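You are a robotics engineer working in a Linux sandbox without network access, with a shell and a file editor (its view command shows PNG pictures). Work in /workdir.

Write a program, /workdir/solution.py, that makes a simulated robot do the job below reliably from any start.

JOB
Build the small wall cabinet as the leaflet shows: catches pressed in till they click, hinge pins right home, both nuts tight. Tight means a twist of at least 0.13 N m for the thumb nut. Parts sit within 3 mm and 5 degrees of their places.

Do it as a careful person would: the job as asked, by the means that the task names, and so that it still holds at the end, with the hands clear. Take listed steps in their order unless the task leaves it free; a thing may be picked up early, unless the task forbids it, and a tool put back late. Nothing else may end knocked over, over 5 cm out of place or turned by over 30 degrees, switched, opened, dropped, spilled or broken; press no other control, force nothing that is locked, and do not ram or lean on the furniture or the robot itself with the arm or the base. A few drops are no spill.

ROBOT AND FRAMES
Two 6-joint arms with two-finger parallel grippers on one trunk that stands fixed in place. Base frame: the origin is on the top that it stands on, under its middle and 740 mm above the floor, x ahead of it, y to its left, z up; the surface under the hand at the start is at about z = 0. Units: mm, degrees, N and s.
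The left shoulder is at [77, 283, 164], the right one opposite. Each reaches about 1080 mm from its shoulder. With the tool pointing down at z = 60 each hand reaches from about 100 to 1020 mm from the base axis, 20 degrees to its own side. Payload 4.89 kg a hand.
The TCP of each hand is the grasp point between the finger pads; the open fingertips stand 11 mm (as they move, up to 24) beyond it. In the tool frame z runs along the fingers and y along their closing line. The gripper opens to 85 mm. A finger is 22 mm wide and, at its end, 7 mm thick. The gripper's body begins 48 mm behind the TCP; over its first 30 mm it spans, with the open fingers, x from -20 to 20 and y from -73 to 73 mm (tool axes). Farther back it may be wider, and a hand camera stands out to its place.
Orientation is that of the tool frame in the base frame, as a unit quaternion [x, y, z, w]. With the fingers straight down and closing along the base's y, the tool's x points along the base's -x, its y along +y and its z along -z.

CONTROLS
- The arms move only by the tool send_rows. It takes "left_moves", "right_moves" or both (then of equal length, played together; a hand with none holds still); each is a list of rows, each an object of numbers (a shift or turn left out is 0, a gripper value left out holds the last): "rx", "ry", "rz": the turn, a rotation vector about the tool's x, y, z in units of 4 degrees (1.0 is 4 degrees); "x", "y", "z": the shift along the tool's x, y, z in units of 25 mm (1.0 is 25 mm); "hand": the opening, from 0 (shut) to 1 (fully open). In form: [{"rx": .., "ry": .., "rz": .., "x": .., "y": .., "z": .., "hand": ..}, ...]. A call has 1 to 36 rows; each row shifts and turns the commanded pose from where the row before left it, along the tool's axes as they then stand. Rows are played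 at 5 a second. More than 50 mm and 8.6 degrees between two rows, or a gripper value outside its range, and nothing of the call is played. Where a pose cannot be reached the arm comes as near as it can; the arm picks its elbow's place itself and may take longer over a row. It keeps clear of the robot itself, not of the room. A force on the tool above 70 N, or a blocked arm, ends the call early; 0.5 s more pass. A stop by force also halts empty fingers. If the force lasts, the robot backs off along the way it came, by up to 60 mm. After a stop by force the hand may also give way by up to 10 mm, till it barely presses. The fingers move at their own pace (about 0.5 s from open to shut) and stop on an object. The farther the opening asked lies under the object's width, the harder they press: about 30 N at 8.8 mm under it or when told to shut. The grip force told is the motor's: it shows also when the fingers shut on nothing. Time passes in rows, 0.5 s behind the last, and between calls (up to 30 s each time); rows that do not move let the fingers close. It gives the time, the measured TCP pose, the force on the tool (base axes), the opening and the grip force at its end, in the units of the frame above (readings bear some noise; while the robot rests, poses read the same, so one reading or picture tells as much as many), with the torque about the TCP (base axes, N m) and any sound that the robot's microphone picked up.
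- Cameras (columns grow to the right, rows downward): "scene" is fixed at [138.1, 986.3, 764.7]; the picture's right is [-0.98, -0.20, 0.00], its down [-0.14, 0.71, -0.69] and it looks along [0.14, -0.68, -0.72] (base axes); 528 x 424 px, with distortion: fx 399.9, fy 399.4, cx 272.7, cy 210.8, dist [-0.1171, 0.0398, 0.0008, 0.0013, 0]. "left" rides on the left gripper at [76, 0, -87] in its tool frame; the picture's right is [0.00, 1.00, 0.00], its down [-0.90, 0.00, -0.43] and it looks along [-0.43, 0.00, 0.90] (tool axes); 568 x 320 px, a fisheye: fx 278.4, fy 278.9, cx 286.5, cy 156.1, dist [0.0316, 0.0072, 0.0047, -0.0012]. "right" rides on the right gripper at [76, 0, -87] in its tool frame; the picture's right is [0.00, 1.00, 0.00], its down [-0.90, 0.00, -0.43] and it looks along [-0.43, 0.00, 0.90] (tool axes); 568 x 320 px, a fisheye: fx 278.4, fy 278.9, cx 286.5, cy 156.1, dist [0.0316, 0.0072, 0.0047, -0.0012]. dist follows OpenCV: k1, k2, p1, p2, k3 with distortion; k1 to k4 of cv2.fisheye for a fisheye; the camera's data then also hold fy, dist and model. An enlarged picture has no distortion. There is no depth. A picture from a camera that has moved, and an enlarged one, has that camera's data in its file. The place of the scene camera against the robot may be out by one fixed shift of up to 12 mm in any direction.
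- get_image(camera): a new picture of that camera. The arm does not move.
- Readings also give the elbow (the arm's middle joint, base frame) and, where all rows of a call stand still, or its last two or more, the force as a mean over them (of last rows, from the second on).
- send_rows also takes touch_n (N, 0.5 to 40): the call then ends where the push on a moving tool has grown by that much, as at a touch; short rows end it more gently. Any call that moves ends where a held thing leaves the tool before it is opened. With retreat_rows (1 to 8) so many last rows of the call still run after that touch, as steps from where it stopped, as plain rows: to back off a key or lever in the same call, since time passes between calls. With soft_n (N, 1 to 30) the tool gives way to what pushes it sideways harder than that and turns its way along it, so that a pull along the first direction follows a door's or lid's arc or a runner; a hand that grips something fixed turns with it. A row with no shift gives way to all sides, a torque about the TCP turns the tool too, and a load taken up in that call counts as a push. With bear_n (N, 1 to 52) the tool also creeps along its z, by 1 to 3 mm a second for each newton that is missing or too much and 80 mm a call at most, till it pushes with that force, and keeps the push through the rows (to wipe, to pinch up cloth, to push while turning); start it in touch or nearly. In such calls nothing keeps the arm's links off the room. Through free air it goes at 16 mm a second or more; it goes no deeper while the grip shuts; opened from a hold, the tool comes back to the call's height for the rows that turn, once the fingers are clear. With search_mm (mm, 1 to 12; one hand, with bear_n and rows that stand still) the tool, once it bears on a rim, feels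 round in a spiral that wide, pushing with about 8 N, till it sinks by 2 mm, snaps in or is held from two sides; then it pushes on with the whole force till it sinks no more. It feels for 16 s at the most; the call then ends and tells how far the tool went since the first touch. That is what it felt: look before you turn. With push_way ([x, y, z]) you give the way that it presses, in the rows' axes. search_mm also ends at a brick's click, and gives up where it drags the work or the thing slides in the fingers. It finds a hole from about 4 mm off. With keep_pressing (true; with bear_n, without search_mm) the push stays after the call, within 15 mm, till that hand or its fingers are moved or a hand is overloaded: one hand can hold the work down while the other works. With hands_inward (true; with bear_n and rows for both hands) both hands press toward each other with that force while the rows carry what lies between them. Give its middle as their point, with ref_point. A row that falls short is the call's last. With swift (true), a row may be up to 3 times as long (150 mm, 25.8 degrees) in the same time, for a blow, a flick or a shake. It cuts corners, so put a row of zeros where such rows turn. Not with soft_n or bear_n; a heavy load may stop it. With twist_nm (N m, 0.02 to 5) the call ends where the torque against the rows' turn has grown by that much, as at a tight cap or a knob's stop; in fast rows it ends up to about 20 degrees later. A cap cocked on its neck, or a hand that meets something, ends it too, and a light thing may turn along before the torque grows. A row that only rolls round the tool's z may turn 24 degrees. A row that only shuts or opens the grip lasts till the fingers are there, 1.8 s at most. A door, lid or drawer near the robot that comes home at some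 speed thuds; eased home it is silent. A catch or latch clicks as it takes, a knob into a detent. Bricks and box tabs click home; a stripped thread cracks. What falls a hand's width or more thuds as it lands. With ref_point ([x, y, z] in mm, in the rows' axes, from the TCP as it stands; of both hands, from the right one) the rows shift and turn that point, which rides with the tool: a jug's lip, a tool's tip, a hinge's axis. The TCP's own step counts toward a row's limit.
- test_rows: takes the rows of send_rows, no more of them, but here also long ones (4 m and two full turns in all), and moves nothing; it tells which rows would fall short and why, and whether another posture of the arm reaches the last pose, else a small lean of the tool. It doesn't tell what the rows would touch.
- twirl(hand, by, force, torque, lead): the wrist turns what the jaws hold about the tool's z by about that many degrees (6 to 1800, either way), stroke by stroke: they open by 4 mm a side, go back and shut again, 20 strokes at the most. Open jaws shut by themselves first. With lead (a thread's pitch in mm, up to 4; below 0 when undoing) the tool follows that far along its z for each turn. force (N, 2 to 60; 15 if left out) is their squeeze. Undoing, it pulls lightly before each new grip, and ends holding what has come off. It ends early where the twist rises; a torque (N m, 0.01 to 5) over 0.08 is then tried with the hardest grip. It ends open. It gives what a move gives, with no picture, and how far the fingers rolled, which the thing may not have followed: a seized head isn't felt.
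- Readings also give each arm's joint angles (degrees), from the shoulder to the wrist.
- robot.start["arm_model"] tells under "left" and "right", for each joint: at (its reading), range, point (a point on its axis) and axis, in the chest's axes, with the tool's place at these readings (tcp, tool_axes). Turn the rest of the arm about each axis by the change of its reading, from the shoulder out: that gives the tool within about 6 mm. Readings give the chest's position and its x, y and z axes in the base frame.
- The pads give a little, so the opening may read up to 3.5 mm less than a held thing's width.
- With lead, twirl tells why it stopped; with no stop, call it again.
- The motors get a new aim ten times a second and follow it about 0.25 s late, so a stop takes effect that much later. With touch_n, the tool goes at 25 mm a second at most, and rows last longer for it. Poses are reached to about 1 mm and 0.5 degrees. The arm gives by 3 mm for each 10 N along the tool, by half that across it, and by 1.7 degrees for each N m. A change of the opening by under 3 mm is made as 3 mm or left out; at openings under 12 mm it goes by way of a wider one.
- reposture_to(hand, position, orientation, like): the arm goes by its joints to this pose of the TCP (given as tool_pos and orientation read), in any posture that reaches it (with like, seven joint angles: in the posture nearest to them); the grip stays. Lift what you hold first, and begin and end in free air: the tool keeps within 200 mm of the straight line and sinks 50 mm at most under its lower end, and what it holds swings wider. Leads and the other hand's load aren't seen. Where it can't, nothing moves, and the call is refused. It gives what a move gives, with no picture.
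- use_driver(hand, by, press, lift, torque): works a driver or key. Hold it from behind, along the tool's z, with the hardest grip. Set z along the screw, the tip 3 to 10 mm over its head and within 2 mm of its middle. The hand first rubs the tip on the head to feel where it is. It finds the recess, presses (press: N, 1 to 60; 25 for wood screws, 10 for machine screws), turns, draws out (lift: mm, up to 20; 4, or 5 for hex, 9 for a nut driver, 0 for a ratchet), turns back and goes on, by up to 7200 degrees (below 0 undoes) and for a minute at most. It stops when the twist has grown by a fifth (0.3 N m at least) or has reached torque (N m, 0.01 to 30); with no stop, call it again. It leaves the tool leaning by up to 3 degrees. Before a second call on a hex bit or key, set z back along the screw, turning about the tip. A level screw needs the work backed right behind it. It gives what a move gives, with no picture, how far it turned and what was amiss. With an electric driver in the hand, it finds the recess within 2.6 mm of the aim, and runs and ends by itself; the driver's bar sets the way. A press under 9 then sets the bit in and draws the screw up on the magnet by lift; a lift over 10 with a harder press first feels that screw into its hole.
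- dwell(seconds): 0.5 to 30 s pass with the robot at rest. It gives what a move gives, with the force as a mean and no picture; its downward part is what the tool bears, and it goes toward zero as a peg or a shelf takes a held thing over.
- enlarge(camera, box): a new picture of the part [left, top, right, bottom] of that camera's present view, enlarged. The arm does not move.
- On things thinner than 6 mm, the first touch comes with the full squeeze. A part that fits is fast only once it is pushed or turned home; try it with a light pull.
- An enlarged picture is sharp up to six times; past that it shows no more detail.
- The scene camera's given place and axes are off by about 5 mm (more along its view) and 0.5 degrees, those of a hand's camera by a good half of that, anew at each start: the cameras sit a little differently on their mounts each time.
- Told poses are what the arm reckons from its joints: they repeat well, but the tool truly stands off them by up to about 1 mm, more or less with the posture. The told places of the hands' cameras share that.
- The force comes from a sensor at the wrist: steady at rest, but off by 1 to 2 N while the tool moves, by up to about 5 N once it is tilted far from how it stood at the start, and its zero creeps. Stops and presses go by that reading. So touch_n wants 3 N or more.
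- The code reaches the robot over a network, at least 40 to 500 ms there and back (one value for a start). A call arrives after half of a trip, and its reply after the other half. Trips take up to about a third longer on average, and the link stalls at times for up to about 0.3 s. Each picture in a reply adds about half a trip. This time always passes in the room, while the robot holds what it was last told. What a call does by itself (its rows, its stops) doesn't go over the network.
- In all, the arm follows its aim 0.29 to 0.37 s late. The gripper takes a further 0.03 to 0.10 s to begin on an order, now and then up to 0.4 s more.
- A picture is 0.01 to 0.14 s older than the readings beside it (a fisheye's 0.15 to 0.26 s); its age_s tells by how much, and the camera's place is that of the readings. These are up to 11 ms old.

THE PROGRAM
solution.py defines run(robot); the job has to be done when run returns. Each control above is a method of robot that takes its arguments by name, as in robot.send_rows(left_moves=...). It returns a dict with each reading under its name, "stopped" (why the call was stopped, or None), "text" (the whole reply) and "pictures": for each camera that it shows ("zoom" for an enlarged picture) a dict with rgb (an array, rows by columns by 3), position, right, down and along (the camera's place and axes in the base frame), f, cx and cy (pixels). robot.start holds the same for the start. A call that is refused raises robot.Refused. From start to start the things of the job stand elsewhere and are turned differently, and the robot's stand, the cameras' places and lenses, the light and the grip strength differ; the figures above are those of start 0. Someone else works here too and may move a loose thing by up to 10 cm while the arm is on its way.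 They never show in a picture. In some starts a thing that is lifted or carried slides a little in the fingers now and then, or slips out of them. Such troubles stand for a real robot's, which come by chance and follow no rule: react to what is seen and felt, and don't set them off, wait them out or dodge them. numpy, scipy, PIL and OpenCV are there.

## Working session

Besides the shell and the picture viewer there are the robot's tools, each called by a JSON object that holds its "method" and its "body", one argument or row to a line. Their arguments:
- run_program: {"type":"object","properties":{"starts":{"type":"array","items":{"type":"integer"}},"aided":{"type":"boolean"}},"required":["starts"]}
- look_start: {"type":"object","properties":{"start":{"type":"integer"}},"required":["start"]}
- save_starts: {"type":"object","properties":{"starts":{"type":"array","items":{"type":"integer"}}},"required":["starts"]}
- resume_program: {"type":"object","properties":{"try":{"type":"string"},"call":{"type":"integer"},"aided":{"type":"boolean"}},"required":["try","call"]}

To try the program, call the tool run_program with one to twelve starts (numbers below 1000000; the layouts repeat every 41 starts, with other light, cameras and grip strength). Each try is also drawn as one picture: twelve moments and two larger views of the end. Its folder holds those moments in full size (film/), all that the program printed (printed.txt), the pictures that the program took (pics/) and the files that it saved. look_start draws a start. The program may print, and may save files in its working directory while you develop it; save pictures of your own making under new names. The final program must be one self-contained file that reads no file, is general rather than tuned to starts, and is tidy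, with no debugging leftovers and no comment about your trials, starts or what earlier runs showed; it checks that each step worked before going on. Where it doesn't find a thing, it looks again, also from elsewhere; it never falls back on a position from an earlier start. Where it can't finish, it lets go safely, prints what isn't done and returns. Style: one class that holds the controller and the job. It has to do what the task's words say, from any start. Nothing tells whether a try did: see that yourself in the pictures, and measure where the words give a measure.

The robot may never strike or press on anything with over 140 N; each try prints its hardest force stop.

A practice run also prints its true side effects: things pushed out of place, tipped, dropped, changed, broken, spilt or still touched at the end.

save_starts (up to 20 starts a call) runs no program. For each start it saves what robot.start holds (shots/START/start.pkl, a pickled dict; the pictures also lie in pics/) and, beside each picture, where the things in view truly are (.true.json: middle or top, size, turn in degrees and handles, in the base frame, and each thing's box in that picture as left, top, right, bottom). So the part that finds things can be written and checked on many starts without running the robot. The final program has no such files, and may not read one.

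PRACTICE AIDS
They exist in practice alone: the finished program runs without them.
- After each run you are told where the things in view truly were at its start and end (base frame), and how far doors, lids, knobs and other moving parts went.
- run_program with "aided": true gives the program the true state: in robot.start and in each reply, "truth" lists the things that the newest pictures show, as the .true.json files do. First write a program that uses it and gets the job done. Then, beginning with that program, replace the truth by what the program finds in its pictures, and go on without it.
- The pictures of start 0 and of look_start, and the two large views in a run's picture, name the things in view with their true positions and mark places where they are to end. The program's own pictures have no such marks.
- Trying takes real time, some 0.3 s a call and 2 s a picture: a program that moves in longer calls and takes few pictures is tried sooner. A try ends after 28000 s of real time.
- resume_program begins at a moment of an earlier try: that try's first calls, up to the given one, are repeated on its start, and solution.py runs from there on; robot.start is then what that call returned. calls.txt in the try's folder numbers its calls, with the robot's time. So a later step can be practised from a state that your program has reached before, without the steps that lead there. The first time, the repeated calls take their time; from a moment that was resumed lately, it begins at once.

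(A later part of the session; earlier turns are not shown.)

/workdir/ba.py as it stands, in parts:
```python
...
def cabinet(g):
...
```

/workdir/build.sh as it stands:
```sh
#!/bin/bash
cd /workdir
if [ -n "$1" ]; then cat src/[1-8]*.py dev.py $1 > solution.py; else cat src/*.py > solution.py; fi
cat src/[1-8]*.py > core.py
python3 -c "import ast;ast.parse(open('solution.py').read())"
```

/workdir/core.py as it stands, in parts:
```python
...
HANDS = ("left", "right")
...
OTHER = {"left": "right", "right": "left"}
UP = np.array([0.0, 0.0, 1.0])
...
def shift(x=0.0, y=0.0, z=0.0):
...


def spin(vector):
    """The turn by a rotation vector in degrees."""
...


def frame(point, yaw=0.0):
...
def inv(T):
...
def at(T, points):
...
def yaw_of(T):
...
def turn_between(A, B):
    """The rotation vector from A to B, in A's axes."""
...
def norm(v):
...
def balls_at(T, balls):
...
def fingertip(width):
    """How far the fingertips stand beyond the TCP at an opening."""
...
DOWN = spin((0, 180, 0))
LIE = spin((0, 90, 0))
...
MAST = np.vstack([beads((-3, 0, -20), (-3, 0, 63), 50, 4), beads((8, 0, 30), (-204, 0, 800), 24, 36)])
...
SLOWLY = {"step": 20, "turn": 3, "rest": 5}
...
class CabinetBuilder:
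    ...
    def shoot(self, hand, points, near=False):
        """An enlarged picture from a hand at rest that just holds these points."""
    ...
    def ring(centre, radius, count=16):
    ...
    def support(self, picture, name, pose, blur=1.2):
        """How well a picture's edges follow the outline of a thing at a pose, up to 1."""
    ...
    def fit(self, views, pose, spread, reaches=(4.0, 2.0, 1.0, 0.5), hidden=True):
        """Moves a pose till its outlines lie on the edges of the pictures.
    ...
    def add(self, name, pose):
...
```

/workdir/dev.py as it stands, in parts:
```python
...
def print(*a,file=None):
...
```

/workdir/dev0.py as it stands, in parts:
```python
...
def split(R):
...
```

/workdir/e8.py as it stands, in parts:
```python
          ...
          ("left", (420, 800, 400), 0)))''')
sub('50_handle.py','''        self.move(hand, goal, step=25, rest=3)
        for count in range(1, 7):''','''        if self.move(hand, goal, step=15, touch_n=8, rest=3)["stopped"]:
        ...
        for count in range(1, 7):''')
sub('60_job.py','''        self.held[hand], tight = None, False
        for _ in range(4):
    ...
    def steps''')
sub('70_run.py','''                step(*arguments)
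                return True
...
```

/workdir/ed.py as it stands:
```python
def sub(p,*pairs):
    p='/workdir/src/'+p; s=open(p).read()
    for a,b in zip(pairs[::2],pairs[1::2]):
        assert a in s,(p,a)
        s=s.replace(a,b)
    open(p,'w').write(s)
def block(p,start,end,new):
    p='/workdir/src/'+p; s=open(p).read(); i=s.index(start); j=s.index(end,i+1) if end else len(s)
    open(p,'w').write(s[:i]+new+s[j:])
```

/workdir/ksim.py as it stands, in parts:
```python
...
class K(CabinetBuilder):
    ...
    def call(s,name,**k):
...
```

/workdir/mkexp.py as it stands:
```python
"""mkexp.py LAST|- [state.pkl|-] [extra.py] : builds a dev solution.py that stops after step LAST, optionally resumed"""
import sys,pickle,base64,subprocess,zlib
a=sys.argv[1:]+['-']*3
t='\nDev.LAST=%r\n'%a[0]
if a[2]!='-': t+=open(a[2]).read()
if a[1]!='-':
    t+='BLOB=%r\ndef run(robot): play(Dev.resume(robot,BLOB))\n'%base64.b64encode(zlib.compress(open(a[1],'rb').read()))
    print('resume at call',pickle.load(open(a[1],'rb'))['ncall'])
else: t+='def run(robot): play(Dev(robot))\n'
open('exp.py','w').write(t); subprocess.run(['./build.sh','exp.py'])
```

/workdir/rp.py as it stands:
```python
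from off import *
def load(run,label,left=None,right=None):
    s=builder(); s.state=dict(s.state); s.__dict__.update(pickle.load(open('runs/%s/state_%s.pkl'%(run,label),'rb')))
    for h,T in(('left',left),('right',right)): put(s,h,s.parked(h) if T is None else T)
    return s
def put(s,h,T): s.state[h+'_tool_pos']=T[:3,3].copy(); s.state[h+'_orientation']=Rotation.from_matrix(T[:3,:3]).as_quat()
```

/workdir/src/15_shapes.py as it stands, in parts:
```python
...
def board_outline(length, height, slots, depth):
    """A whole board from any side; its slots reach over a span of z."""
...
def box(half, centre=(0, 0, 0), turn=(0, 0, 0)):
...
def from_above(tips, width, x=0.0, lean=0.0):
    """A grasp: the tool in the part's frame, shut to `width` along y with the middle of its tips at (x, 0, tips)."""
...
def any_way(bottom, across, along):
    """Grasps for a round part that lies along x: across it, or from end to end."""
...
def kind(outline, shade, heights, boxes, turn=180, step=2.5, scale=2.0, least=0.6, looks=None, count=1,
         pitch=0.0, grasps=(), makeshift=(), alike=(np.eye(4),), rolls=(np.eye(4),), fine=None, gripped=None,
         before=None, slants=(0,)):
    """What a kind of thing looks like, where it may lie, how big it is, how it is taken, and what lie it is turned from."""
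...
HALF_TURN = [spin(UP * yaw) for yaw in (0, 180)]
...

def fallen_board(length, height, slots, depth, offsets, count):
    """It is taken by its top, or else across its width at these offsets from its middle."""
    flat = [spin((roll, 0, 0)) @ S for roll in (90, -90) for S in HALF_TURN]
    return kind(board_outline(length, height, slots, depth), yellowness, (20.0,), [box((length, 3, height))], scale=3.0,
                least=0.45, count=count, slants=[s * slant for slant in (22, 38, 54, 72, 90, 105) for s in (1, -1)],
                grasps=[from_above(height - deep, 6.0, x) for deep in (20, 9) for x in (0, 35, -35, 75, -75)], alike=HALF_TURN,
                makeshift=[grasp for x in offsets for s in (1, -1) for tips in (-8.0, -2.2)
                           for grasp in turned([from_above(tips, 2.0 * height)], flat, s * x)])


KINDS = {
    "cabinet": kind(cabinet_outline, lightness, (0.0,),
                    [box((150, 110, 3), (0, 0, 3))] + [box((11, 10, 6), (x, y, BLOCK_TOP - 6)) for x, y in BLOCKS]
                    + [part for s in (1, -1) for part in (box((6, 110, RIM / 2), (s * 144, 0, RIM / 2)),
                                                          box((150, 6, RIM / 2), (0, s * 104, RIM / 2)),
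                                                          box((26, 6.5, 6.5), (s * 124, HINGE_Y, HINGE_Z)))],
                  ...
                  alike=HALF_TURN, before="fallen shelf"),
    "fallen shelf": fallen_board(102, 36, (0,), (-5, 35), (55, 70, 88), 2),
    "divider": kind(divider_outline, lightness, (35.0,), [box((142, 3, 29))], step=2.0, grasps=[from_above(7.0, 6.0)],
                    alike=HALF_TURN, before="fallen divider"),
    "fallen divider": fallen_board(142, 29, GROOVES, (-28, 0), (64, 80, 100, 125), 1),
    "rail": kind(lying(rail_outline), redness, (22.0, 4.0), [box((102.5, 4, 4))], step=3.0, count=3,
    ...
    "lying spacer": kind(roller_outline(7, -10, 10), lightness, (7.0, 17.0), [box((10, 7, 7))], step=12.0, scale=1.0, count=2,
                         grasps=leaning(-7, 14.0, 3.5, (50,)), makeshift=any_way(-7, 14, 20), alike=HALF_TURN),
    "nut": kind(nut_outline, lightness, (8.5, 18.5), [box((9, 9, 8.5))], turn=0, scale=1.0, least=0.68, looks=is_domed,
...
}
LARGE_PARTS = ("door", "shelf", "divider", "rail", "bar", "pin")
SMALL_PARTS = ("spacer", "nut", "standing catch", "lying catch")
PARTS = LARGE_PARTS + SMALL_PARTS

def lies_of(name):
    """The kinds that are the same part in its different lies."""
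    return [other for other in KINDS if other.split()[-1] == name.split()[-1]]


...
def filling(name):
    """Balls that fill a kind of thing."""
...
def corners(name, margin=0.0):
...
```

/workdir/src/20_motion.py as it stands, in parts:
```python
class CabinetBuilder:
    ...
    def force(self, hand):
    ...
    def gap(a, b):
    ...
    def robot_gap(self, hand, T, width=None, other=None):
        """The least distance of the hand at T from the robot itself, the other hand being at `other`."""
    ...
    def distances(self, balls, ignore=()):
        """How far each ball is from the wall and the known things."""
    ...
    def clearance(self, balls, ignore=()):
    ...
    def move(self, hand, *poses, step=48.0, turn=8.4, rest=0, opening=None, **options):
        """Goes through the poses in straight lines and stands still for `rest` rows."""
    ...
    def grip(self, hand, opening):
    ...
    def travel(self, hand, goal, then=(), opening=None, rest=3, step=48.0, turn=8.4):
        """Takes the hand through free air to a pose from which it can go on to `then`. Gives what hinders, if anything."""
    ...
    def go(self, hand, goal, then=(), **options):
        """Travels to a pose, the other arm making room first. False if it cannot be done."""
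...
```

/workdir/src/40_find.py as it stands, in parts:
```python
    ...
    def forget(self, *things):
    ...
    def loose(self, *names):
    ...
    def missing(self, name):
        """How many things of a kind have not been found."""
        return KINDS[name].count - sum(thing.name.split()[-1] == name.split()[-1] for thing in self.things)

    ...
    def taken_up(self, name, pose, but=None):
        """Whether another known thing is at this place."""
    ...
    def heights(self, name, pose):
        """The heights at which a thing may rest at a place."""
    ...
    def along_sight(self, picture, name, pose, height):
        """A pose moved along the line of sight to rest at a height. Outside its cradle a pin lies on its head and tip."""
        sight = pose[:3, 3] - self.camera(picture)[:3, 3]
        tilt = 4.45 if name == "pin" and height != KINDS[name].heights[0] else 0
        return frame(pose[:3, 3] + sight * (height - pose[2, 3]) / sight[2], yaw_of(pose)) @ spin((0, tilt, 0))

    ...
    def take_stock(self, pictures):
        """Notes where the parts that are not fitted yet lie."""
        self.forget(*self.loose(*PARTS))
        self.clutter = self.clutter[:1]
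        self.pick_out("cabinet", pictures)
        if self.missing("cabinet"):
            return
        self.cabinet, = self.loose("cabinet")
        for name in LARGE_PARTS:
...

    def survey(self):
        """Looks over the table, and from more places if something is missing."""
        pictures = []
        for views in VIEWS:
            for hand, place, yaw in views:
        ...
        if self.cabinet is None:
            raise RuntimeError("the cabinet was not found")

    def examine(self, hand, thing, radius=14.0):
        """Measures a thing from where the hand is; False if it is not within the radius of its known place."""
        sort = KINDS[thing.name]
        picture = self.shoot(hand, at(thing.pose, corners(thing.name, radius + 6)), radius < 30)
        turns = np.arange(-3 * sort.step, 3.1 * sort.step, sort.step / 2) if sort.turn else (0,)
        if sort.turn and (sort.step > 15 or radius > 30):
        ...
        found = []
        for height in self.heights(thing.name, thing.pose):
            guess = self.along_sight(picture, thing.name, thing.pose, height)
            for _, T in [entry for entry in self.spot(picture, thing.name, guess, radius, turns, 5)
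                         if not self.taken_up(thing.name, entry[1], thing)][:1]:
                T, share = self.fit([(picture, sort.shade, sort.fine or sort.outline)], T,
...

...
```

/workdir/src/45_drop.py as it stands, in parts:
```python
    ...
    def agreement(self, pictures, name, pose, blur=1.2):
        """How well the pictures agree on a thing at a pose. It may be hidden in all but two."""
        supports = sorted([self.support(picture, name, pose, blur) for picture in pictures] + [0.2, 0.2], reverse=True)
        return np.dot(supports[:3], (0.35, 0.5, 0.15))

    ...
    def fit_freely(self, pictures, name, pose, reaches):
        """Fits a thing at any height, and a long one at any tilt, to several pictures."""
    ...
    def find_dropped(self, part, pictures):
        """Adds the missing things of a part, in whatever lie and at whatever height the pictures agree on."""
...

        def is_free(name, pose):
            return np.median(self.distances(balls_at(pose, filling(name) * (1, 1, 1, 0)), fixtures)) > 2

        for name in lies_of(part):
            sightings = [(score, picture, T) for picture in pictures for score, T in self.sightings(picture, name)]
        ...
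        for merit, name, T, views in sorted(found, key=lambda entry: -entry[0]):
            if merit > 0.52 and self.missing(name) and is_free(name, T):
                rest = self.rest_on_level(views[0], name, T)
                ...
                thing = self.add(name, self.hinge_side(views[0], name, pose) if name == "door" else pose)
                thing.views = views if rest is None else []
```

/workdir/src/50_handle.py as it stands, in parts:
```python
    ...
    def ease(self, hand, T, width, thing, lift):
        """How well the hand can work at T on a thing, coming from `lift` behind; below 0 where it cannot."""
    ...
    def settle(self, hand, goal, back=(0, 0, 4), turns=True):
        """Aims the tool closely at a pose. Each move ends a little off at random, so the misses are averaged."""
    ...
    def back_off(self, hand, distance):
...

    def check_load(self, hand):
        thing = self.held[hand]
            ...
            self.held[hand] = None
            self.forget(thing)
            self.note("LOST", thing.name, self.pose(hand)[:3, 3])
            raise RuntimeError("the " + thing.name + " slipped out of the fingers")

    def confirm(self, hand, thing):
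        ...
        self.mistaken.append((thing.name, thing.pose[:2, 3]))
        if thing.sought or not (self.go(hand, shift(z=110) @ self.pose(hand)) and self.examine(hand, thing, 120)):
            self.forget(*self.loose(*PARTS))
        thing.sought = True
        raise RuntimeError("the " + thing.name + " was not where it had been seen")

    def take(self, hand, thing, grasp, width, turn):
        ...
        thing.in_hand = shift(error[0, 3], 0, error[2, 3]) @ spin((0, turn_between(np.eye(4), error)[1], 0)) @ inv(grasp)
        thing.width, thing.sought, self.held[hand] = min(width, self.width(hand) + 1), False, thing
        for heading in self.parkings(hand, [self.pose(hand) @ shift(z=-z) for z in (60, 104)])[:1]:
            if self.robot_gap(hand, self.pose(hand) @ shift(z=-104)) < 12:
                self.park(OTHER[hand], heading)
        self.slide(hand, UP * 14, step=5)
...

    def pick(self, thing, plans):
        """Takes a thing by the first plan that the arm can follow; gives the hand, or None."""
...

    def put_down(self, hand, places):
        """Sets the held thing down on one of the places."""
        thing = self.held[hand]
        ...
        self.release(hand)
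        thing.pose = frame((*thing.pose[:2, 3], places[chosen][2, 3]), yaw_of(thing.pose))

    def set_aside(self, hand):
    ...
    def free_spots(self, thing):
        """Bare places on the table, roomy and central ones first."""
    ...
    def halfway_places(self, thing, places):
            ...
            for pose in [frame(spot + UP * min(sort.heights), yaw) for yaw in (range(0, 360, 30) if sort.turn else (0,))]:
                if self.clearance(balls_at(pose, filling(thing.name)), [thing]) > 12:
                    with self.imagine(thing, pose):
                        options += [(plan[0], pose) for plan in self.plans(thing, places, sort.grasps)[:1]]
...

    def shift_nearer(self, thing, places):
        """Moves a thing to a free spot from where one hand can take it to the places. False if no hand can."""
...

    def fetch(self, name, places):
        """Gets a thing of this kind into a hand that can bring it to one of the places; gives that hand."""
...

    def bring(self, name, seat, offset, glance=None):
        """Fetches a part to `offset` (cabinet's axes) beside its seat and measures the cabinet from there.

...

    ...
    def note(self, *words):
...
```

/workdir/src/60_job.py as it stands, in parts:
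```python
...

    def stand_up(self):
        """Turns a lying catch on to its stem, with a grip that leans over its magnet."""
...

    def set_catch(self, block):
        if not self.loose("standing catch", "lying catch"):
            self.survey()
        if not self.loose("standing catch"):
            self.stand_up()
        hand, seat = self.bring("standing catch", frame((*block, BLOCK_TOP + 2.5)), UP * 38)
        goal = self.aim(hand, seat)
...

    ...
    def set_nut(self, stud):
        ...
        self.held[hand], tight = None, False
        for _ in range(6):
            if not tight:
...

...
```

```bash
cd /workdir; cp -r src src_bak_032; cat > e.py <<'EOF'
from ed import *
sub('15_shapes.py',
'''def lies_of(name):
    """The kinds that are the same part in its different lies."""
    return [other for other in KINDS if other.split()[-1] == name.split()[-1]]
''','''def part_of(name):
    return name.split()[-1]


def lies_of(name):
    """The kinds that are the same part in its different lies."""
    return [other for other in KINDS if part_of(other) == part_of(name)]


def lies_before(name):
    """The kinds that have to be turned over to become this one."""
    before = KINDS[name].before
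    return [before, *lies_before(before)] if before else []
''',
'''makeshift=any_way(-7, 14, 20), alike=HALF_TURN),''','''makeshift=any_way(-7, 14, 20), alike=HALF_TURN),''')
sub('40_find.py',
'''sum(thing.name.split()[-1] == name.split()[-1] for thing in self.things)''','''sum(part_of(thing.name) == part_of(name) for thing in self.things)''',
'''name == "pin" and height != KINDS[name].heights[0] else 0''','''name == "pin" and abs(height - KINDS[name].heights[0]) > 2 else 0''',
'''        self.forget(*self.loose(*PARTS))
        self.clutter''','''        self.forget(*[thing for thing in self.loose(*(SMALL_PARTS if self.calibrated else PARTS)) if thing.views is None])
        self.clutter''',
'''        """Looks over the table, and from more places if something is missing."""''','''        """Looks over the table, and from more places if something is missing. Gives the pictures."""''',
'''            raise RuntimeError("the cabinet was not found")

    def examine''','''            raise RuntimeError("the cabinet was not found")
        return pictures

    def examine''',
'''        turns = np.arange(-3 * sort.step, 3.1''','''        if thing.views:
            pose = self.fit_freely([picture, *thing.views], thing.name, thing.pose, (3, 1.5, 1, 0.6))
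            self.note(thing.name, "examine freely", round(self.support(picture, thing.name, pose), 2), pose[:3, 3].round(1), (pose - thing.pose)[:3, 3].round(1), turn_between(thing.pose, pose).round(1))
            thing.pose = pose
            return self.support(picture, thing.name, pose) > 0.4
        turns = np.arange(-3 * sort.step, 3.1''',
'''        for height in self.heights(thing.name, thing.pose):
            guess''','''        for height in self.heights(thing.name, thing.pose) if thing.views is None else [thing.pose[2, 3]]:
            guess''',
'''                         if not self.taken_up(thing.name, entry[1], thing)][:1]:''','''                         if thing.views is not None or not self.taken_up(thing.name, entry[1], thing)][:1]:''')
sub('45_drop.py',
'''+ [0.2, 0.2], reverse=True)''','''+ [0.2] * 3, reverse=True)''',
'''            return np.median(self.distances(balls_at(pose, filling(name) * (1, 1, 1, 0)), fixtures)) > 2

        for name in lies_of(part):''','''            inside = balls_at(pose, filling(name) * (1, 1, 1, 0))
            return np.median(self.distances(inside, fixtures)) > 2 and at(pose, corners(name))[:, 2].min() > -6 \\
                and all(norm((pose - other.pose)[:2, 3]) > 13 for other in self.loose(*lies_of(name)))

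        for name in lies_of(part) if self.missing(part) else ():''',
'''                thing.views = views if rest is None else []
''','''                thing.views = views if rest is None else []

    def search(self, name, place):
        """Looks from several sides for a part that has dropped or vanished at a place."""
        pictures = []
        for height, radius in ((230, 80), (320, 170)):
            for point in (place * (1, 1, 0), *self.ring(place * (1, 1, 0), radius, 4)):
                views = [frame(point + UP * height, yaw) @ shift(-10) @ DOWN for yaw in (0, 60, -60)]
                ways = [(self.ease(hand, view, 85, None, 0), hand, view) for hand in HANDS for view in views
                        if self.held[hand] is None]
                for merit, hand, view in sorted(ways, key=lambda way: -way[0] - 60 * (way[1] == self.looker(pictures)))[:3]:
                    if merit > 0 and self.go(hand, view, opening=85):
                        pictures.append(self.shoot(hand, self.ring(point, 0.85 * height)))
                        break
            self.find_dropped(name, pictures)
            if not self.missing(name):
                return

    def locate(self, name):
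        """Searches for a part where it was lost, and all over the table if none of its kind is known."""
        if part_of(name) in self.lost:
            self.search(name, self.lost.pop(part_of(name)))
        if not self.loose(*lies_of(name)):
            self.find_dropped(name, self.survey())
        if not self.loose(*lies_of(name)):
            raise RuntimeError("no " + part_of(name) + " was found")
''',
'''way[1] == self.looker(pictures)''','''way[1] == last''',
'''        pictures = []
        for height, radius in ((230''','''        pictures, last = [], None
        for height, radius in ((230''',
'''                        pictures.append(self.shoot(hand, self.ring(point, 0.85 * height)))
''','''                        pictures.append(self.shoot(hand, self.ring(point, 0.85 * height)))
                        last = hand
''')
sub('50_handle.py',
'''            self.forget(thing)
            self.note("LOST", thing.name, self.pose(hand)[:3, 3])
''','''            self.lose(thing, self.pose(hand) @ thing.in_hand)
            self.note("LOST", thing.name, self.pose(hand)[:3, 3])
            self.back_off(hand, np.clip(170 - self.pose(hand)[2, 3], 1, 90))
''',
'''    def check_load(self, hand):''','''    def lose(self, thing, pose):
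        self.forget(thing)
        self.lost[part_of(thing.name)] = pose[:3, 3]

    def check_load(self, hand):''',
'''        if thing.sought or not (self.go(hand, shift(z=110) @ self.pose(hand)) and self.examine(hand, thing, 120)):
            self.forget(*self.loose(*PARTS))
''','''        if thing.sought or thing.views is not None \\
                or not (self.go(hand, shift(z=110) @ self.pose(hand)) and self.examine(hand, thing, 120)):
            self.lose(thing, thing.pose)
''',
'''        thing.width, thing.sought, self.held[hand] = min(width, self.width(hand) + 1), False, thing
''','''        thing.width, thing.sought, self.held[hand] = min(width, self.width(hand) + 1), False, thing
        if thing.name in BOARDS and thing.views is None:
            self.slots[thing.name] = thing.pose
''',
'''    def put_down(self, hand, places):
        """Sets the held thing down on one of the places."""''','''    def put_down(self, hand, places, turn=np.eye(4)):
        """Sets the held thing down on one of the places, where its axes are then reckoned with a turn."""''',
'''        thing.pose = frame((*thing.pose[:2, 3], places[chosen][2, 3]), yaw_of(thing.pose))
''','''        thing.pose, thing.views = frame((*thing.pose[:2, 3], places[chosen][2, 3]), yaw_of(thing.pose @ turn)), None
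''',
'''                if self.clearance(balls_at(pose, filling(thing.name)), [thing]) > 12:
''','''                balls = balls_at(pose, filling(thing.name))
                if min(self.clearance(balls, [thing]), self.gap(balls, self.clutter), self.gap(balls, MAST)) > 12:
''')
block('50_handle.py','    def fetch(','    def bring(','''    def holder(self, name):
        return next((hand for hand in HANDS if self.held[hand] is not None and self.held[hand].name == name), None)

    def turn_over(self, name):
        """Gives a small part a quarter turn into this lie, with a leaning grip."""
        before = KINDS[name].before
        grasp, width = KINDS[before].grasps[0]
        tips = at(inv(LIE) @ grasp, [(x, 0, fingertip(width)) for x in (-11, 11)])
        height = max(min(KINDS[name].heights), 1 - tips[:, 2].min())
        places = [frame(spot + height * UP, yaw) @ inv(LIE) for spot in self.free_spots(None)[:4] for yaw in range(0, 360, 45)]
        hand = self.fetch(before, places)
        thing = self.held[hand]
        self.put_down(hand, places, LIE)
        thing.name = name

    def meetings(self, giver):
        """Where the hands can meet (board's pose, other hand's grasp) to pass a board on, best first."""
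        board, taker, meetings = self.held[giver], OTHER[giver], []
        self.held[giver] = None
        for y, yaw, roll in product((0, 120, -120), range(0, 360, 30), (45, -45)):
            pose = frame((380, y, 280), yaw) @ spin((roll, 0, 0))
            giving = pose @ inv(board.in_hand)
            for rank, grasp in enumerate(S @ grasp for grasp, _ in KINDS[board.name].grasps[:3] for S in HALF_TURN):
                if giving[2, 2] < 0:
                    room = min(self.robot_gap(giver, giving, other=pose @ grasp), self.robot_gap(taker, pose @ grasp, 30, giving))
                    meetings.append((min(room, 12) - 5 * (rank > 1) - abs(y) / 100, pose, grasp))
        self.held[giver] = board
        return [meeting[1:] for meeting in sorted(meetings, key=lambda meeting: -meeting[0]) if meeting[0] > -25]

    def hand_over(self, giver):
        """Passes a board that is held across its width to the other hand, which takes it by its top."""
        board, taker = self.held[giver], OTHER[giver]
        for pose, grasp in self.meetings(giver)[:10]:
            if self.go(giver, pose @ inv(board.in_hand), **SLOWLY) \\
                    and not self.travel(taker, pose @ grasp @ shift(z=-100), [pose @ grasp], opening=30):
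                pose = self.pose(giver) @ board.in_hand
                picture = self.shoot(taker, at(pose, corners(board.name, 15)))
                seen, share = self.fit([(picture, yellowness, KINDS[board.name].outline)], pose, (2, 2, 0, 0, 0, 0), hidden=False)
                self.note("  handed", round(share, 2), (inv(pose) @ seen)[:3, 3].round(2))
                goal = (seen if share > 0.5 else pose) @ grasp
                self.settle(taker, goal @ shift(z=-32))
                self.move(taker, self.pose(taker) @ shift(z=32), touch_n=6, step=5, rest=2)
                self.grip(taker, 0)
                self.note("  grip", self.width(taker), self.force(taker), at(inv(goal), self.pose(taker)[:3, 3]).round(2))
                if 2.5 < self.width(taker) < 7.5:
                    board.in_hand, board.width, self.held = inv(grasp), 6.0, {giver: None, taker: board}
                    self.grip(giver, 85)
                    self.back_off(giver, 90)
                    return
                self.grip(taker, 30)
                self.back_off(taker, 100)
        raise RuntimeError("the " + part_of(board.name) + " could not be passed to the other hand")

    def right_board(self, name, places):
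        """Gets a fallen board into a hand by its top: at once if it leans, else by way of the other hand."""
        board, = self.loose(KINDS[name].before)[:1]
        sort, slot = KINDS[board.name], self.slots.get(name, board.pose)
        if self.holder(board.name) or not self.pick(board, self.plans(board, [*places, slot], sort.grasps)):
            aloft = [frame((380, 0, 280), yaw) @ shift(*-board.pose[:3, 3]) @ board.pose for yaw in range(0, 360, 90)]
            giver = self.holder(board.name) or self.pick(board, self.plans(board, aloft, sort.makeshift))
            if not giver:
                raise RuntimeError("no hand can take the " + board.name)
            self.hand_over(giver)
        board.name, board.pose = name, slot

    def fetch(self, name, places):
        """Gets a thing of this kind into a hand that can bring it to one of the places; gives that hand.

        What has dropped goes first, since it may be in the way.
        """
        if not self.holder(name):
            self.locate(name)
            awry = self.loose(*lies_before(name))
            if awry and (not self.loose(name) or any(thing.views is not None for thing in awry)):
                self.right_board(name, places) if name in BOARDS else self.turn_over(name)
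        if self.holder(name):
            return self.holder(name)
        for relays_left in (2, 1, 0):
            choices = [(self.plans(thing, places, KINDS[name].grasps), thing) for thing in self.loose(name)]
            choices.sort(key=lambda choice: (choice[1].views is None, -choice[0][0][0] if choice[0] else 0))
            for plans, thing in choices:
                hand = self.pick(thing, plans)
                if hand:
                    return hand
                if relays_left and thing.views is not None and self.shift_nearer(thing, places):
                    break
            else:
                if not (relays_left and any(self.shift_nearer(thing, places) for thing in self.loose(name))):
                    break
        raise RuntimeError("no hand can bring the " + name)

''')
block('60_job.py','    def stand_up(','    def set_catch','')
sub('60_job.py','''        if not self.loose("standing catch", "lying catch"):
            self.survey()
        if not self.loose("standing catch"):
            self.stand_up()
''','')
sub('15_shapes.py','''LARGE_PARTS = (''','''BOARDS = ("shelf", "divider")
LARGE_PARTS = (''')
sub('70_run.py','range(6)','range(10)')
EOF
PYTHONPATH=. python3 e.py && ./build.sh && sed -i 's/^    s.forget(\*\[t for t in s.loose.*$//' dt.py && (export OMP_NUM_THREADS=1; python3 dt.py rail,bar > o1.txt 2>&1 & python3 dt.py door,shelf,divider > o2.txt 2>&1; wait; cat o1.txt o2.txt | cut -c1-260)
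```

```text
10 bar [([361.0, -268.0, 4.0], 0)] 2s => [('bar', [362.0, -270.0, 4.0], 0)] 
      bar 0.81 [ 362. -270.    3.] bar 0.81 [ 362. -270.    3.]
10 rail [([393.0, -121.0, 26.0], 90)] 3s => [('rail', [393.0, -121.0, 26.0], 2)] 
      rail 0.74 [ 393. -121.   26.] rail 0.74 [ 393. -121.   26.] rail 0.74 [ 393. -121.   26.]
12 bar [([404.0, -302.0, 20.0], 7)] 2s => [('bar', [404.0, -302.0, 20.0], 2)] 
      bar 0.83 [ 404. -302.   20.] bar 0.83 [ 404. -302.   20.]
16 bar [([300.0, -630.0, 4.0], 0)] 1s => [('bar', [301.0, -630.0, 4.0], 0)] 
      bar 0.78 [ 300. -631.    5.] bar 0.78 [ 300. -631.    5.]
16 rail [([335.0, -536.0, 26.0], 90)] 5s => [('rail', [336.0, -536.0, 26.0], 2)] 
      rail 0.75 [ 336. -536.   26.] rail 0.75 [ 336. -536.   26.] rail 0.75 [ 336. -536.   26.] rail 0.70 [ 333. -536.   26.]
19 bar [([301.0, -387.0, 4.0], 180)] 1s => [('bar', [302.0, -388.0, 4.0], 0)] 
      bar 0.82 [ 302. -388.    4.] bar 0.82 [ 302. -388.    4.]
19 rail [([478.0, -297.0, 22.0], 90)] 4s => [('rail', [479.0, -297.0, 22.0], 0)] 
      rail 0.76 [ 479. -297.   22.] rail 0.76 [ 479. -297.   22.]
20 bar [([467.0, -253.0, 26.0], 0)] 1s => [('bar', [468.0, -253.0, 27.0], 2)] 
      bar 0.81 [ 468. -253.   27.] bar 0.81 [ 468. -253.   27.]
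21 bar [([409.0, -303.0, 22.0], 0)] 2s => [('bar', [409.0, -303.0, 22.0], 0)] 
      bar 0.79 [ 410. -303.   21.] bar 0.79 [ 410. -303.   21.]
21 rail [([394.0, -235.0, 22.0], 90), ([402.0, -269.0, 22.0], 90)] 3s => [('rail', [395.0, -235.0, 22.0], 0)] 
      rail 0.75 [ 395. -235.   22.] rail 0.75 [ 395. -235.   22.] rail 0.75 [ 403. -269.   22.] rail 0.75 [ 403. -269.   22.]
24 bar [([364.0, -626.0, 4.0], 0)] 1s => [('bar', [365.0, -626.0, 4.0], 0)] 
      bar 0.79 [ 365. -626.    4.] bar 0.79 [ 365. -626.    4.]
24 rail [([385.0, -564.0, 22.0], 90)] 5s => [('rail', [386.0, -563.0, 22.0], 0)] 
      rail 0.76 [ 386. -564.   21.] rail 0.76 [ 386. -564.   21.] rail 0.60 [ 367. -561.   22.] rail 0.57 [ 404. -566.   23.]
6 bar [([208.0, -290.0, 4.0], 0)] 2s => [('bar', [209.0, -291.0, 4.0], 0)] 
      bar 0.81 [ 209. -291.    3.] bar 0.81 [ 209. -291.    3.]
6 rail [([385.0, -317.0, 22.0], 90)] 3s => [('rail', [386.0, -317.0, 19.0], 2)] 
      rail 0.76 [ 386. -317.   19.] rail 0.76 [ 386. -317.   20.] rail 0.70 [ 390. -317.   17.] rail 0.60 [ 364. -316.   19.]
7 bar [([325.0, -356.0, 4.0], 0)] 2s => [('bar', [326.0, -356.0, 4.0], 0)] 
      bar 0.82 [ 327. -356.    3.] bar 0.82 [ 327. -356.    3.]
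7 rail [([349.0, -242.0, 22.0], 90)] 4s => [('rail', [350.0, -242.0, 22.0], 0)] 
      rail 0.77 [ 349. -242.   22.] rail 0.77 [ 349. -242.   22.] rail 0.57 [ 377. -251.   23.]
8 rail [([352.0, -442.0, 22.0], 90)] 2s => [('rail', [352.0, -443.0, 22.0], 0)] 
      rail 0.75 [ 353. -442.   22.] rail 0.75 [ 353. -442.   22.]
10 shelf [([376.0, -40.0, 42.0], 0)] 20s => [('shelf', [377.0, -40.0, 42.0], 0)] 
      shelf 0.79 [377. -40.  43.] shelf 0.79 [377. -40.  43.] shelf 0.60 [391. -39.  43.] shelf 0.59 [360. -41.  43.]
10 door [([386.0, 602.0, 51.0], 0)] 2s => [('door', [388.0, 595.0, 30.0], 0)] 
      door 0.75 [387. 595.  30.] door 0.75 [387. 595.  30.] door 0.58 [346. 588.  30.] door 0.58 [346. 588.  30.]
12 shelf [([345.0, -193.0, 42.0], 0)] 20s => [('shelf', [345.0, -192.0, 42.0], 0)] 
      shelf 0.81 [ 345. -192.   42.] shelf 0.81 [ 345. -192.   42.] shelf 0.60 [ 341. -229.   42.] fallen shelf 0.41 [ 351. -208.   50.]
12 door [([445.0, 497.0, 51.0], 0)] 3s => [('door', [448.0, 490.0, 30.0], 0)] 
      door 0.73 [448. 490.  30.] door 0.73 [448. 490.  30.] door 0.56 [433. 530.  30.] door 0.56 [433. 530.  30.]
16 shelf [([337.0, -409.0, 42.0], 0)] 24s => [('shelf', [337.0, -410.0, 42.0], 0)] 
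      shelf 0.79 [ 337. -410.   43.] shelf 0.79 [ 337. -410.   43.] shelf 0.58 [ 323. -389.  103.] shelf 0.53 [ 441. -448.   43.]
16 door [([418.0, 219.0, 51.0], 0)] 2s => [('door', [419.0, 212.0, 30.0], 0)] 
      door 0.75 [419. 212.  30.] door 0.75 [419. 212.  30.] door 0.56 [416. 254.  29.] door 0.55 [377. 210.  29.]
19 shelf [([477.0, -157.0, 42.0], 0)] 20s => [('shelf', [478.0, -157.0, 42.0], 0)] 
      shelf 0.80 [ 478. -157.   42.] shelf 0.80 [ 478. -157.   42.] shelf 0.60 [ 496. -157.   42.] shelf 0.40 [ 502. -117.   69.]
19 door [([472.0, 492.0, 51.0], 0)] 2s => [('door', [472.0, 485.0, 30.0], 0)] 
      door 0.77 [472. 485.  30.] door 0.77 [472. 485.  30.] door 0.58 [430. 490.  29.] door 0.58 [429. 491.  30.]
20 divider [([434.0, -57.0, 14.0], 64)] 38s => [('fallen divider', [434.0, -57.0, 15.0], 2)] 
      fallen divider 0.78 [434. -57.  15.] fallen divider 0.77 [434. -57.  15.] fallen divider 0.77 [434. -57.  15.] divider 0.58 [ 489. -103.  116.]
20 door [([323.0, 518.0, 51.0], 0)] 3s => [('door', [324.0, 511.0, 30.0], 0)] 
      door 0.73 [324. 511.  30.] door 0.73 [324. 511.  30.] door 0.55 [318. 553.  29.] door 0.53 [282. 507.  30.]
21 divider [([366.0, -47.0, 10.0], 75)] 53s => [('fallen divider', [366.0, -48.0, 11.0], 2)] 
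      fallen divider 0.66 [366. -48.  11.] fallen divider 0.65 [366. -48.  10.] fallen divider 0.65 [366. -48.  10.] divider 0.55 [ 417. -100.  116.]
21 door [([468.0, 528.0, 51.0], 0)] 3s => [('door', [468.0, 521.0, 30.0], 0)] 
      door 0.77 [468. 521.  30.] door 0.77 [468. 521.  30.] door 0.59 [426. 521.  29.] door 0.59 [426. 521.  29.]
24 door [([293.0, 225.0, 51.0], 0)] 1s => [('door', [295.0, 219.0, 30.0], 0)] 
      door 0.69 [295. 219.  29.] door 0.69 [295. 219.  29.]
6 shelf [([396.0, -143.0, 44.0], 36)] 25s => [('fallen shelf', [397.0, -142.0, 43.0], 2)] 
      fallen shelf 0.62 [ 397. -142.   43.] fallen shelf 0.55 [ 398. -139.   37.] shelf 0.32 [ 378. -131.  135.] fallen shelf 0.32 [ 423. -211.   92.]
6 door [([445.0, 420.0, 51.0], 0)] 2s => [('door', [445.0, 413.0, 29.0], 0)] 
      door 0.75 [444. 413.  30.] door 0.75 [444. 413.  30.] door 0.56 [446. 456.  28.] door 0.56 [402. 417.  29.]
7 shelf [([382.0, -143.0, 42.0], 0)] 21s => [('shelf', [383.0, -142.0, 42.0], 0)] 
      shelf 0.81 [ 383. -142.   41.] shelf 0.81 [ 383. -142.   41.] shelf 0.62 [ 398. -147.   41.] shelf 0.59 [ 354. -169.   41.]
7 door [([460.0, 537.0, 51.0], 0)] 3s => [('door', [459.0, 530.0, 30.0], 0)] 
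      door 0.77 [459. 530.  30.] door 0.77 [459. 530.  30.] door 0.59 [417. 538.  30.] door 0.59 [417. 538.  30.]
8 divider [([357.0, -267.0, 35.0], 0)] 45s => [('divider', [358.0, -267.0, 35.0], 0)] 
      divider 0.80 [ 358. -267.   35.] divider 0.80 [ 358. -267.   35.] divider 0.71 [ 379. -267.   35.] divider 0.69 [ 390. -268.   36.]
8 door [([443.0, 363.0, 51.0], 0)] 2s => [('door', [442.0, 357.0, 30.0], 0)] 
      door 0.77 [442. 357.  30.] door 0.77 [442. 357.  30.] door 0.59 [401. 365.  30.] door 0.59 [401. 365.  30.]
```

```bash
cd /workdir; cat > e.py <<'EOF'
from ed import *
block('15_shapes.py','def fallen_board','KINDS = {','''def fallen_board(length, height, slots, depth, count):
    return kind(board_outline(length, height, slots, depth), yellowness, (20.0,), [box((length, 3, height))], scale=3.0,
                least=0.45, count=count, slants=[s * slant for slant in (22, 38, 54, 72, 90, 105) for s in (1, -1)],
                grasps=[from_above(height - deep, 6.0, x) for deep in (20, 9) for x in (0, 35, -35, 75, -75)], alike=HALF_TURN)


''')
sub('15_shapes.py','(-5, 35), (55, 70, 88), 2)','(-5, 35), 2)','(-28, 0), (64, 80, 100, 125), 1)','(-28, 0), 1)')
open('/workdir/src/15_shapes.py','a').write('''

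def across(board):
    """Grasps from straight above, across the width of a fallen board and well off its middle."""
    level = spin((np.degrees(np.arctan2(-board.pose[2, 1], board.pose[2, 2])), 0, 0))
    length, half, depth = at(inv(level), corners(board.name)).max(0)
    return [(level @ shift(s * x) @ S @ from_above(tips - depth, 2 * half)[0], 2 * half)
            for x in sorted(np.arange(length - 8, 20, -13), key=lambda x: abs(x - 85)) for s in (1, -1)
            for tips in (-4.0, 1.0) for S in HALF_TURN]
''')
sub('45_drop.py','merit > 0.52','merit > 0.55')
sub('50_handle.py','self.plans(board, aloft, sort.makeshift)','self.plans(board, aloft, across(board))',
'''for grasp, _ in KINDS[board.name].grasps[:3] for S in HALF_TURN):''','''for grasp, _ in KINDS[board.name].grasps[:5] for S in HALF_TURN):''',
'''min(room, 12) - 5 * (rank > 1) - abs(y) / 100''','''min(room, 12) - abs(grasp[0, 3]) / 6 - abs(y) / 100''',
'''for rank, grasp in enumerate(S @ grasp for grasp, _ in KINDS[board.name].grasps[:5] for S in HALF_TURN):
                if giving[2, 2] < 0:
                    room = min(self.robot_gap(giver, giving, other=pose @ grasp), self.robot_gap(taker, pose @ grasp, 30, giving))
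                    meetings.append((min(room, 12) - abs(grasp[0, 3]) / 6 - abs(y) / 100, pose, grasp))
''','''for grasp in [S @ grasp for grasp, _ in KINDS[board.name].grasps[:5] for S in HALF_TURN if giving[2, 2] < -0.2]:
                room = min(self.robot_gap(giver, giving, other=pose @ grasp), self.robot_gap(taker, pose @ grasp, 30, giving))
                meetings.append((min(room, 12) - abs(grasp[0, 3]) / 6 - abs(y) / 100, pose, grasp))
''')
EOF
PYTHONPATH=. python3 e.py && ./build.sh && cat > t.py <<'EOF'
from rp import *
import time
s=load('032_start219','shelf_1')
print([(t.name,t.pose[:3,3].round()) for t in s.loose('rail','rack','shelf')])
for name in ('fallen shelf','fallen divider'):
  for roll in (90,64,-64,110):
    b=s.add(name,frame((380,-300,20),80)@spin((roll,0,0)))
    G=across(b)
    for k in (0,len(G)-4):
        g,w=G[k]; b.in_hand=inv(g); b.width=w; s.held['right']=b; s.state['right_gripper_width']=w; s.state['left_gripper_width']=85
        t0=time.time(); M=s.meetings('right')
        s.held['right']=None
        out=[]
        for pose,gr in M[:3]:
            gv=pose@g; out.append((pose[:3,3].round().tolist(),round(yaw_of(pose)),round(gr[0,3]),round(s.robot_gap('right',gv,other=pose@gr)),round(s.robot_gap('left',pose@gr,30,gv))))
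        print(name,roll,'x',round(g[0,3]),'w',round(w,1),len(M),'%.1fs'%(time.time()-t0),out)
    s.forget(b)
EOF
python3 t.py
```

```text
[('shelf', array([ 239., -116.,   42.])), ('shelf', array([ 237., -150.,   42.])), ('rail', array([ 237., -186.,   22.])), ('rail', array([ 238., -228.,   22.])), ('rail', array([ 237., -259.,   22.])), ('rack', array([ 238., -186.,    0.]))]
fallen shelf 90 x 81 w 72.0 148 1.0s [([380.0, 0.0, 280.0], 90, 0, 11, 14), ([380.0, 0.0, 280.0], 90, 0, 11, 14), ([380.0, 0.0, 280.0], -90, 0, 11, 34)]
fallen shelf 90 x -29 w 72.0 158 1.4s [([380.0, 0.0, 280.0], 90, 75, 37, 46), ([380.0, 0.0, 280.0], 90, 75, 37, 51), ([380.0, 0.0, 280.0], 120, 75, 37, 46)]
fallen shelf 64 x 81 w 67.3 137 1.4s [([380.0, 0.0, 280.0], 120, -75, 30, 42), ([380.0, 0.0, 280.0], 120, -75, 30, 42), ([380.0, 0.0, 280.0], 150, -75, 30, 42)]
fallen shelf 64 x -29 w 67.3 96 1.2s [([380.0, 0.0, 280.0], 30, 75, 13, 13), ([380.0, 0.0, 280.0], 30, 75, 14, 14), ([380.0, 0.0, 280.0], 60, 75, 13, 13)]
fallen shelf -64 x 81 w 67.3 151 1.0s [([380.0, 0.0, 280.0], 0, -75, 30, 42), ([380.0, 0.0, 280.0], 0, -75, 30, 42), ([380.0, 0.0, 280.0], 30, -75, 30, 42)]
fallen shelf -64 x -29 w 67.3 95 1.1s [([380.0, 0.0, 280.0], 0, 75, 13, 13), ([380.0, 0.0, 280.0], 0, 75, 24, 31), ([380.0, 0.0, 280.0], 30, 75, 13, 13)]
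fallen shelf 110 x 81 w 69.7 160 1.4s [([380.0, 0.0, 280.0], 90, 0, 21, 28), ([380.0, 0.0, 280.0], 90, 0, 21, 28), ([380.0, 0.0, 280.0], 120, 0, 21, 34)]
fallen shelf 110 x -29 w 69.7 166 1.2s [([380.0, 0.0, 280.0], 90, 35, 13, 17), ([380.0, 0.0, 280.0], 90, 35, 13, 17), ([380.0, 0.0, 280.0], 120, 35, 13, 17)]
fallen divider 90 x 82 w 58.0 147 1.3s [([380.0, 0.0, 280.0], 90, 0, 13, 14), ([380.0, 0.0, 280.0], 90, 0, 13, 14), ([380.0, 0.0, 280.0], 120, 0, 13, 35)]
fallen divider 90 x -30 w 58.0 162 1.4s [([380.0, 0.0, 280.0], 150, 35, 5, 18), ([380.0, 0.0, 280.0], 90, 35, 5, 18), ([380.0, 0.0, 280.0], 90, 35, 5, 18)]
fallen divider 64 x 82 w 54.8 139 1.4s [([380.0, 0.0, 280.0], 90, -75, 26, 12), ([380.0, 0.0, 280.0], 90, -75, 26, 12), ([380.0, 0.0, 280.0], 120, -75, 32, 39)]
fallen divider 64 x -30 w 54.8 96 1.3s [([380.0, 0.0, 280.0], 30, 75, 16, 16), ([380.0, 0.0, 280.0], 60, 75, 26, 30), ([380.0, 0.0, 280.0], 90, 75, 26, 30)]
fallen divider -64 x 82 w 54.8 149 1.2s [([380.0, 0.0, 280.0], 0, -75, 32, 39), ([380.0, 0.0, 280.0], 0, -75, 32, 39), ([380.0, 0.0, 280.0], 30, -75, 32, 39)]
fallen divider -64 x -30 w 54.8 94 1.5s [([380.0, 0.0, 280.0], 0, 75, 26, 30), ([380.0, 0.0, 280.0], 30, 75, 26, 30), ([380.0, 0.0, 280.0], 60, 75, 26, 30)]
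fallen divider 110 x 82 w 56.6 159 1.4s [([380.0, 0.0, 280.0], 90, 0, 20, 27), ([380.0, 0.0, 280.0], 90, 0, 20, 27), ([380.0, 0.0, 280.0], 120, 0, 20, 35)]
fallen divider 110 x -30 w 56.6 168 1.3s [([380.0, 0.0, 280.0], 90, 35, 12, 18), ([380.0, 0.0, 280.0], 90, 35, 12, 18), ([380.0, 0.0, 280.0], 120, 35, 12, 18)]
```

```bash
cd /workdir; sed -i 's/frame((380, y, 280), yaw)/frame((340, y, 280), yaw)/; s/frame((380, 0, 280), yaw)/frame((340, 0, 280), yaw)/' src/50_handle.py; python3 - <<'EOF'
import pickle
L=pickle.load(open('layouts.pkl','rb'))
C={n:[t['centre'][:2] for t in L[n] if t['name'].endswith('cabinet')][0] for n in range(30)}
open('x_cab.py','w').write('CABS=%r\n'%C)
print(C)
for n in range(30): print(n,[t['centre'][2] for t in L[n] if t['name'].endswith('catch')],end='; ')
EOF
cat > x_d2_body.py <<'EOF'
EARLY=('catch 1','catch 2','shelf 1','shelf 2','divider','rail 1','rail 2','rail 3')
_init=Dev.__init__
def init(s,robot):
    _init(s,robot); s.armed=None; s.plan={}; s.layout=None
Dev.__init__=init
_prep=Dev.prepare
def prep(s):
    _prep(s)
    if s.layout is None:
        c=at(s.cabinet.pose,(0,-6.75,0))[:2]; s.layout=min(CABS,key=lambda n:norm(c-CABS[n]))
        mode,s.plan=PLAN.get(s.layout,('all',{})); s.note('layout',s.layout,mode,s.plan)
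        if mode=='early': s.LAST='rail 3'
        if mode=='late': s.SKIP=EARLY
Dev.prepare=prep
_take=Dev.take
def take(s,*a):
    _take(s,*a)
    if s.plan.get(s.tag):
        k=s.plan[s.tag].pop(0)
        if k is not None: s.armed=k
Dev.take=take
_send=Dev.send
def send(s,hand,rows,**o):
    t=s.held[hand]
    if s.armed is not None and t is not None and len(rows)>3 and not o:
        k=min(s.armed,len(rows)-3); s.armed=None
        rows=[dict(r) for r in rows[:k+2]]+[{}]; rows[k]['hand']=min((t.width+5)/85,1); s.note('INJECT',t.name,k)
        s.call('send_rows',**{hand+'_moves':rows}); rows=[{'hand':0}]
    return _send(s,hand,rows,**o)
Dev.send=send
Dev.GO_ON=True
EOF
cat > x_plan.py <<'EOF'
PLAN={0:('early',{'catch 1':[1],'shelf 1':[4],'divider':[3],'rail 2':[3]}),
3:('early',{'catch 2':[3],'shelf 2':[5],'rail 1':[6]}),
7:('early',{'catch 1':[12],'shelf 1':[2],'divider':[5],'rail 3':[2]}),
12:('early',{'catch 2':[0],'divider':[7],'rail 1':[1],'rail 3':[12]}),
17:('early',{'catch 1':[5],'shelf 2':[3],'divider':[2],'rail 2':[5]}),
20:('early',{'catch 2':[2],'shelf 1':[7],'rail 1':[4]}),
5:('late',{'spacer 1':[2],'nut 1':[1]}),
14:('late',{'spacer 2':[0],'pull bar':[3],'nut 2':[3]}),
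2:('late',{'door':[1],'hinge pin 2':[2],'nut 1':[4]}),
11:('late',{'hinge pin 1':[1],'spacer 1':[4],'nut 2':[0]}),
29:('late',{'spacer 2':[12],'pull bar':[1],'nut 1':[2]}),
15:('late',{'hinge pin 2':[4],'spacer 1':[1],'nut 1':[12]})}
EOF
cat x_cab.py x_plan.py x_d2_body.py > x_d2.py; python3 mkexp.py - - x_d2.py; python3 -c "import solution"; OMP_NUM_THREADS=1 python3 ksim.py 0 3
```

```text
{0: [398.0, 162.0], 1: [404.0, 180.0], 2: [411.0, 345.0], 3: [375.0, -18.0], 4: [363.0, 71.0], 5: [362.0, 91.0], 6: [435.0, 27.0], 7: [420.0, 146.0], 8: [390.0, -55.0], 9: [409.0, 181.0], 10: [415.0, 225.0], 11: [414.0, 231.0], 12: [408.0, 117.0], 13: [424.0, 134.0], 14: [357.0, 109.0], 15: [390.0, 160.0], 16: [431.0, -166.0], 17: [437.0, 191.0], 18: [422.0, 208.0], 19: [403.0, 115.0], 20: [413.0, 197.0], 21: [432.0, 145.0], 22: [397.0, 164.0], 23: [418.0, 68.0], 24: [448.0, -150.0], 25: [408.0, 98.0], 26: [390.0, 77.0], 27: [429.0, 194.0], 28: [417.0, 191.0], 29: [355.0, 0.0]}
0 [7.0, 12.0]; 1 [7.0, 7.0]; 2 [12.0, 7.0]; 3 [7.0, 12.0]; 4 [7.0, 7.0]; 5 [7.0, 7.0]; 6 [12.0, 7.0]; 7 [7.0, 7.0]; 8 [7.0, 7.0]; 9 [12.0, 7.0]; 10 [7.0, 12.0]; 11 [7.0, 7.0]; 12 [12.0, 7.0]; 13 [7.0, 7.0]; 14 [12.0, 7.0]; 15 [7.0, 7.0]; 16 [12.0, 7.0]; 17 [7.0, 12.0]; 18 [7.0, 7.0]; 19 [12.0, 7.0]; 20 [12.0, 7.0]; 21 [7.0, 7.0]; 22 [7.0, 7.0]; 23 [7.0, 7.0]; 24 [7.0, 7.0]; 25 [7.0, 12.0]; 26 [7.0, 12.0]; 27 [7.0, 7.0]; 28 [7.0, 7.0]; 29 [7.0, 7.0]; 0 OK 17s t0/47 r1706 scR lcL50 scL shL shL diR raL raL raL doL piL piR spR spL baR nuR nuR
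3 FAIL 118s t0/41 r1570 scL lcR12 lcL50 scL shL shR diL raR raR raR doR piR piL spR !spacer 2:no hand can bring the spacer!
```

```bash
cd /workdir; sed -i 's/s.layout=min(CABS,/s.layout=min(PLAN,/' x_d2_body.py; cat > t.py <<'EOF'
from ksim import *
s=K(3)
print([(t.name,t.pose[:3,3].round()) for t in s.loose('spacer','nut','strip')])
print([t for t in L[3] if 'spacer' in t['name']])
EOF
python3 t.py; grep -h "^3 " o1.txt o2.txt | head -3
```

```text
[('spacer', array([ 206., -130.,   10.])), ('strip', array([190.,  -9.,   0.])), ('nut', array([ 92., 107.,   8.])), ('nut', array([278., 262.,   8.])), ('spacer', array([ 94., 195.,  10.]))]
[{'name': 'spacer', 'centre': [206.0, -130.0, 10.0], 'size': [14.0, 14.0, 20.0], 'yaw': 110.0, 'tilt': 0, 'foot_top_z': [0.0, 20.0], 'box': [183, -155, 204, -137]}]
```

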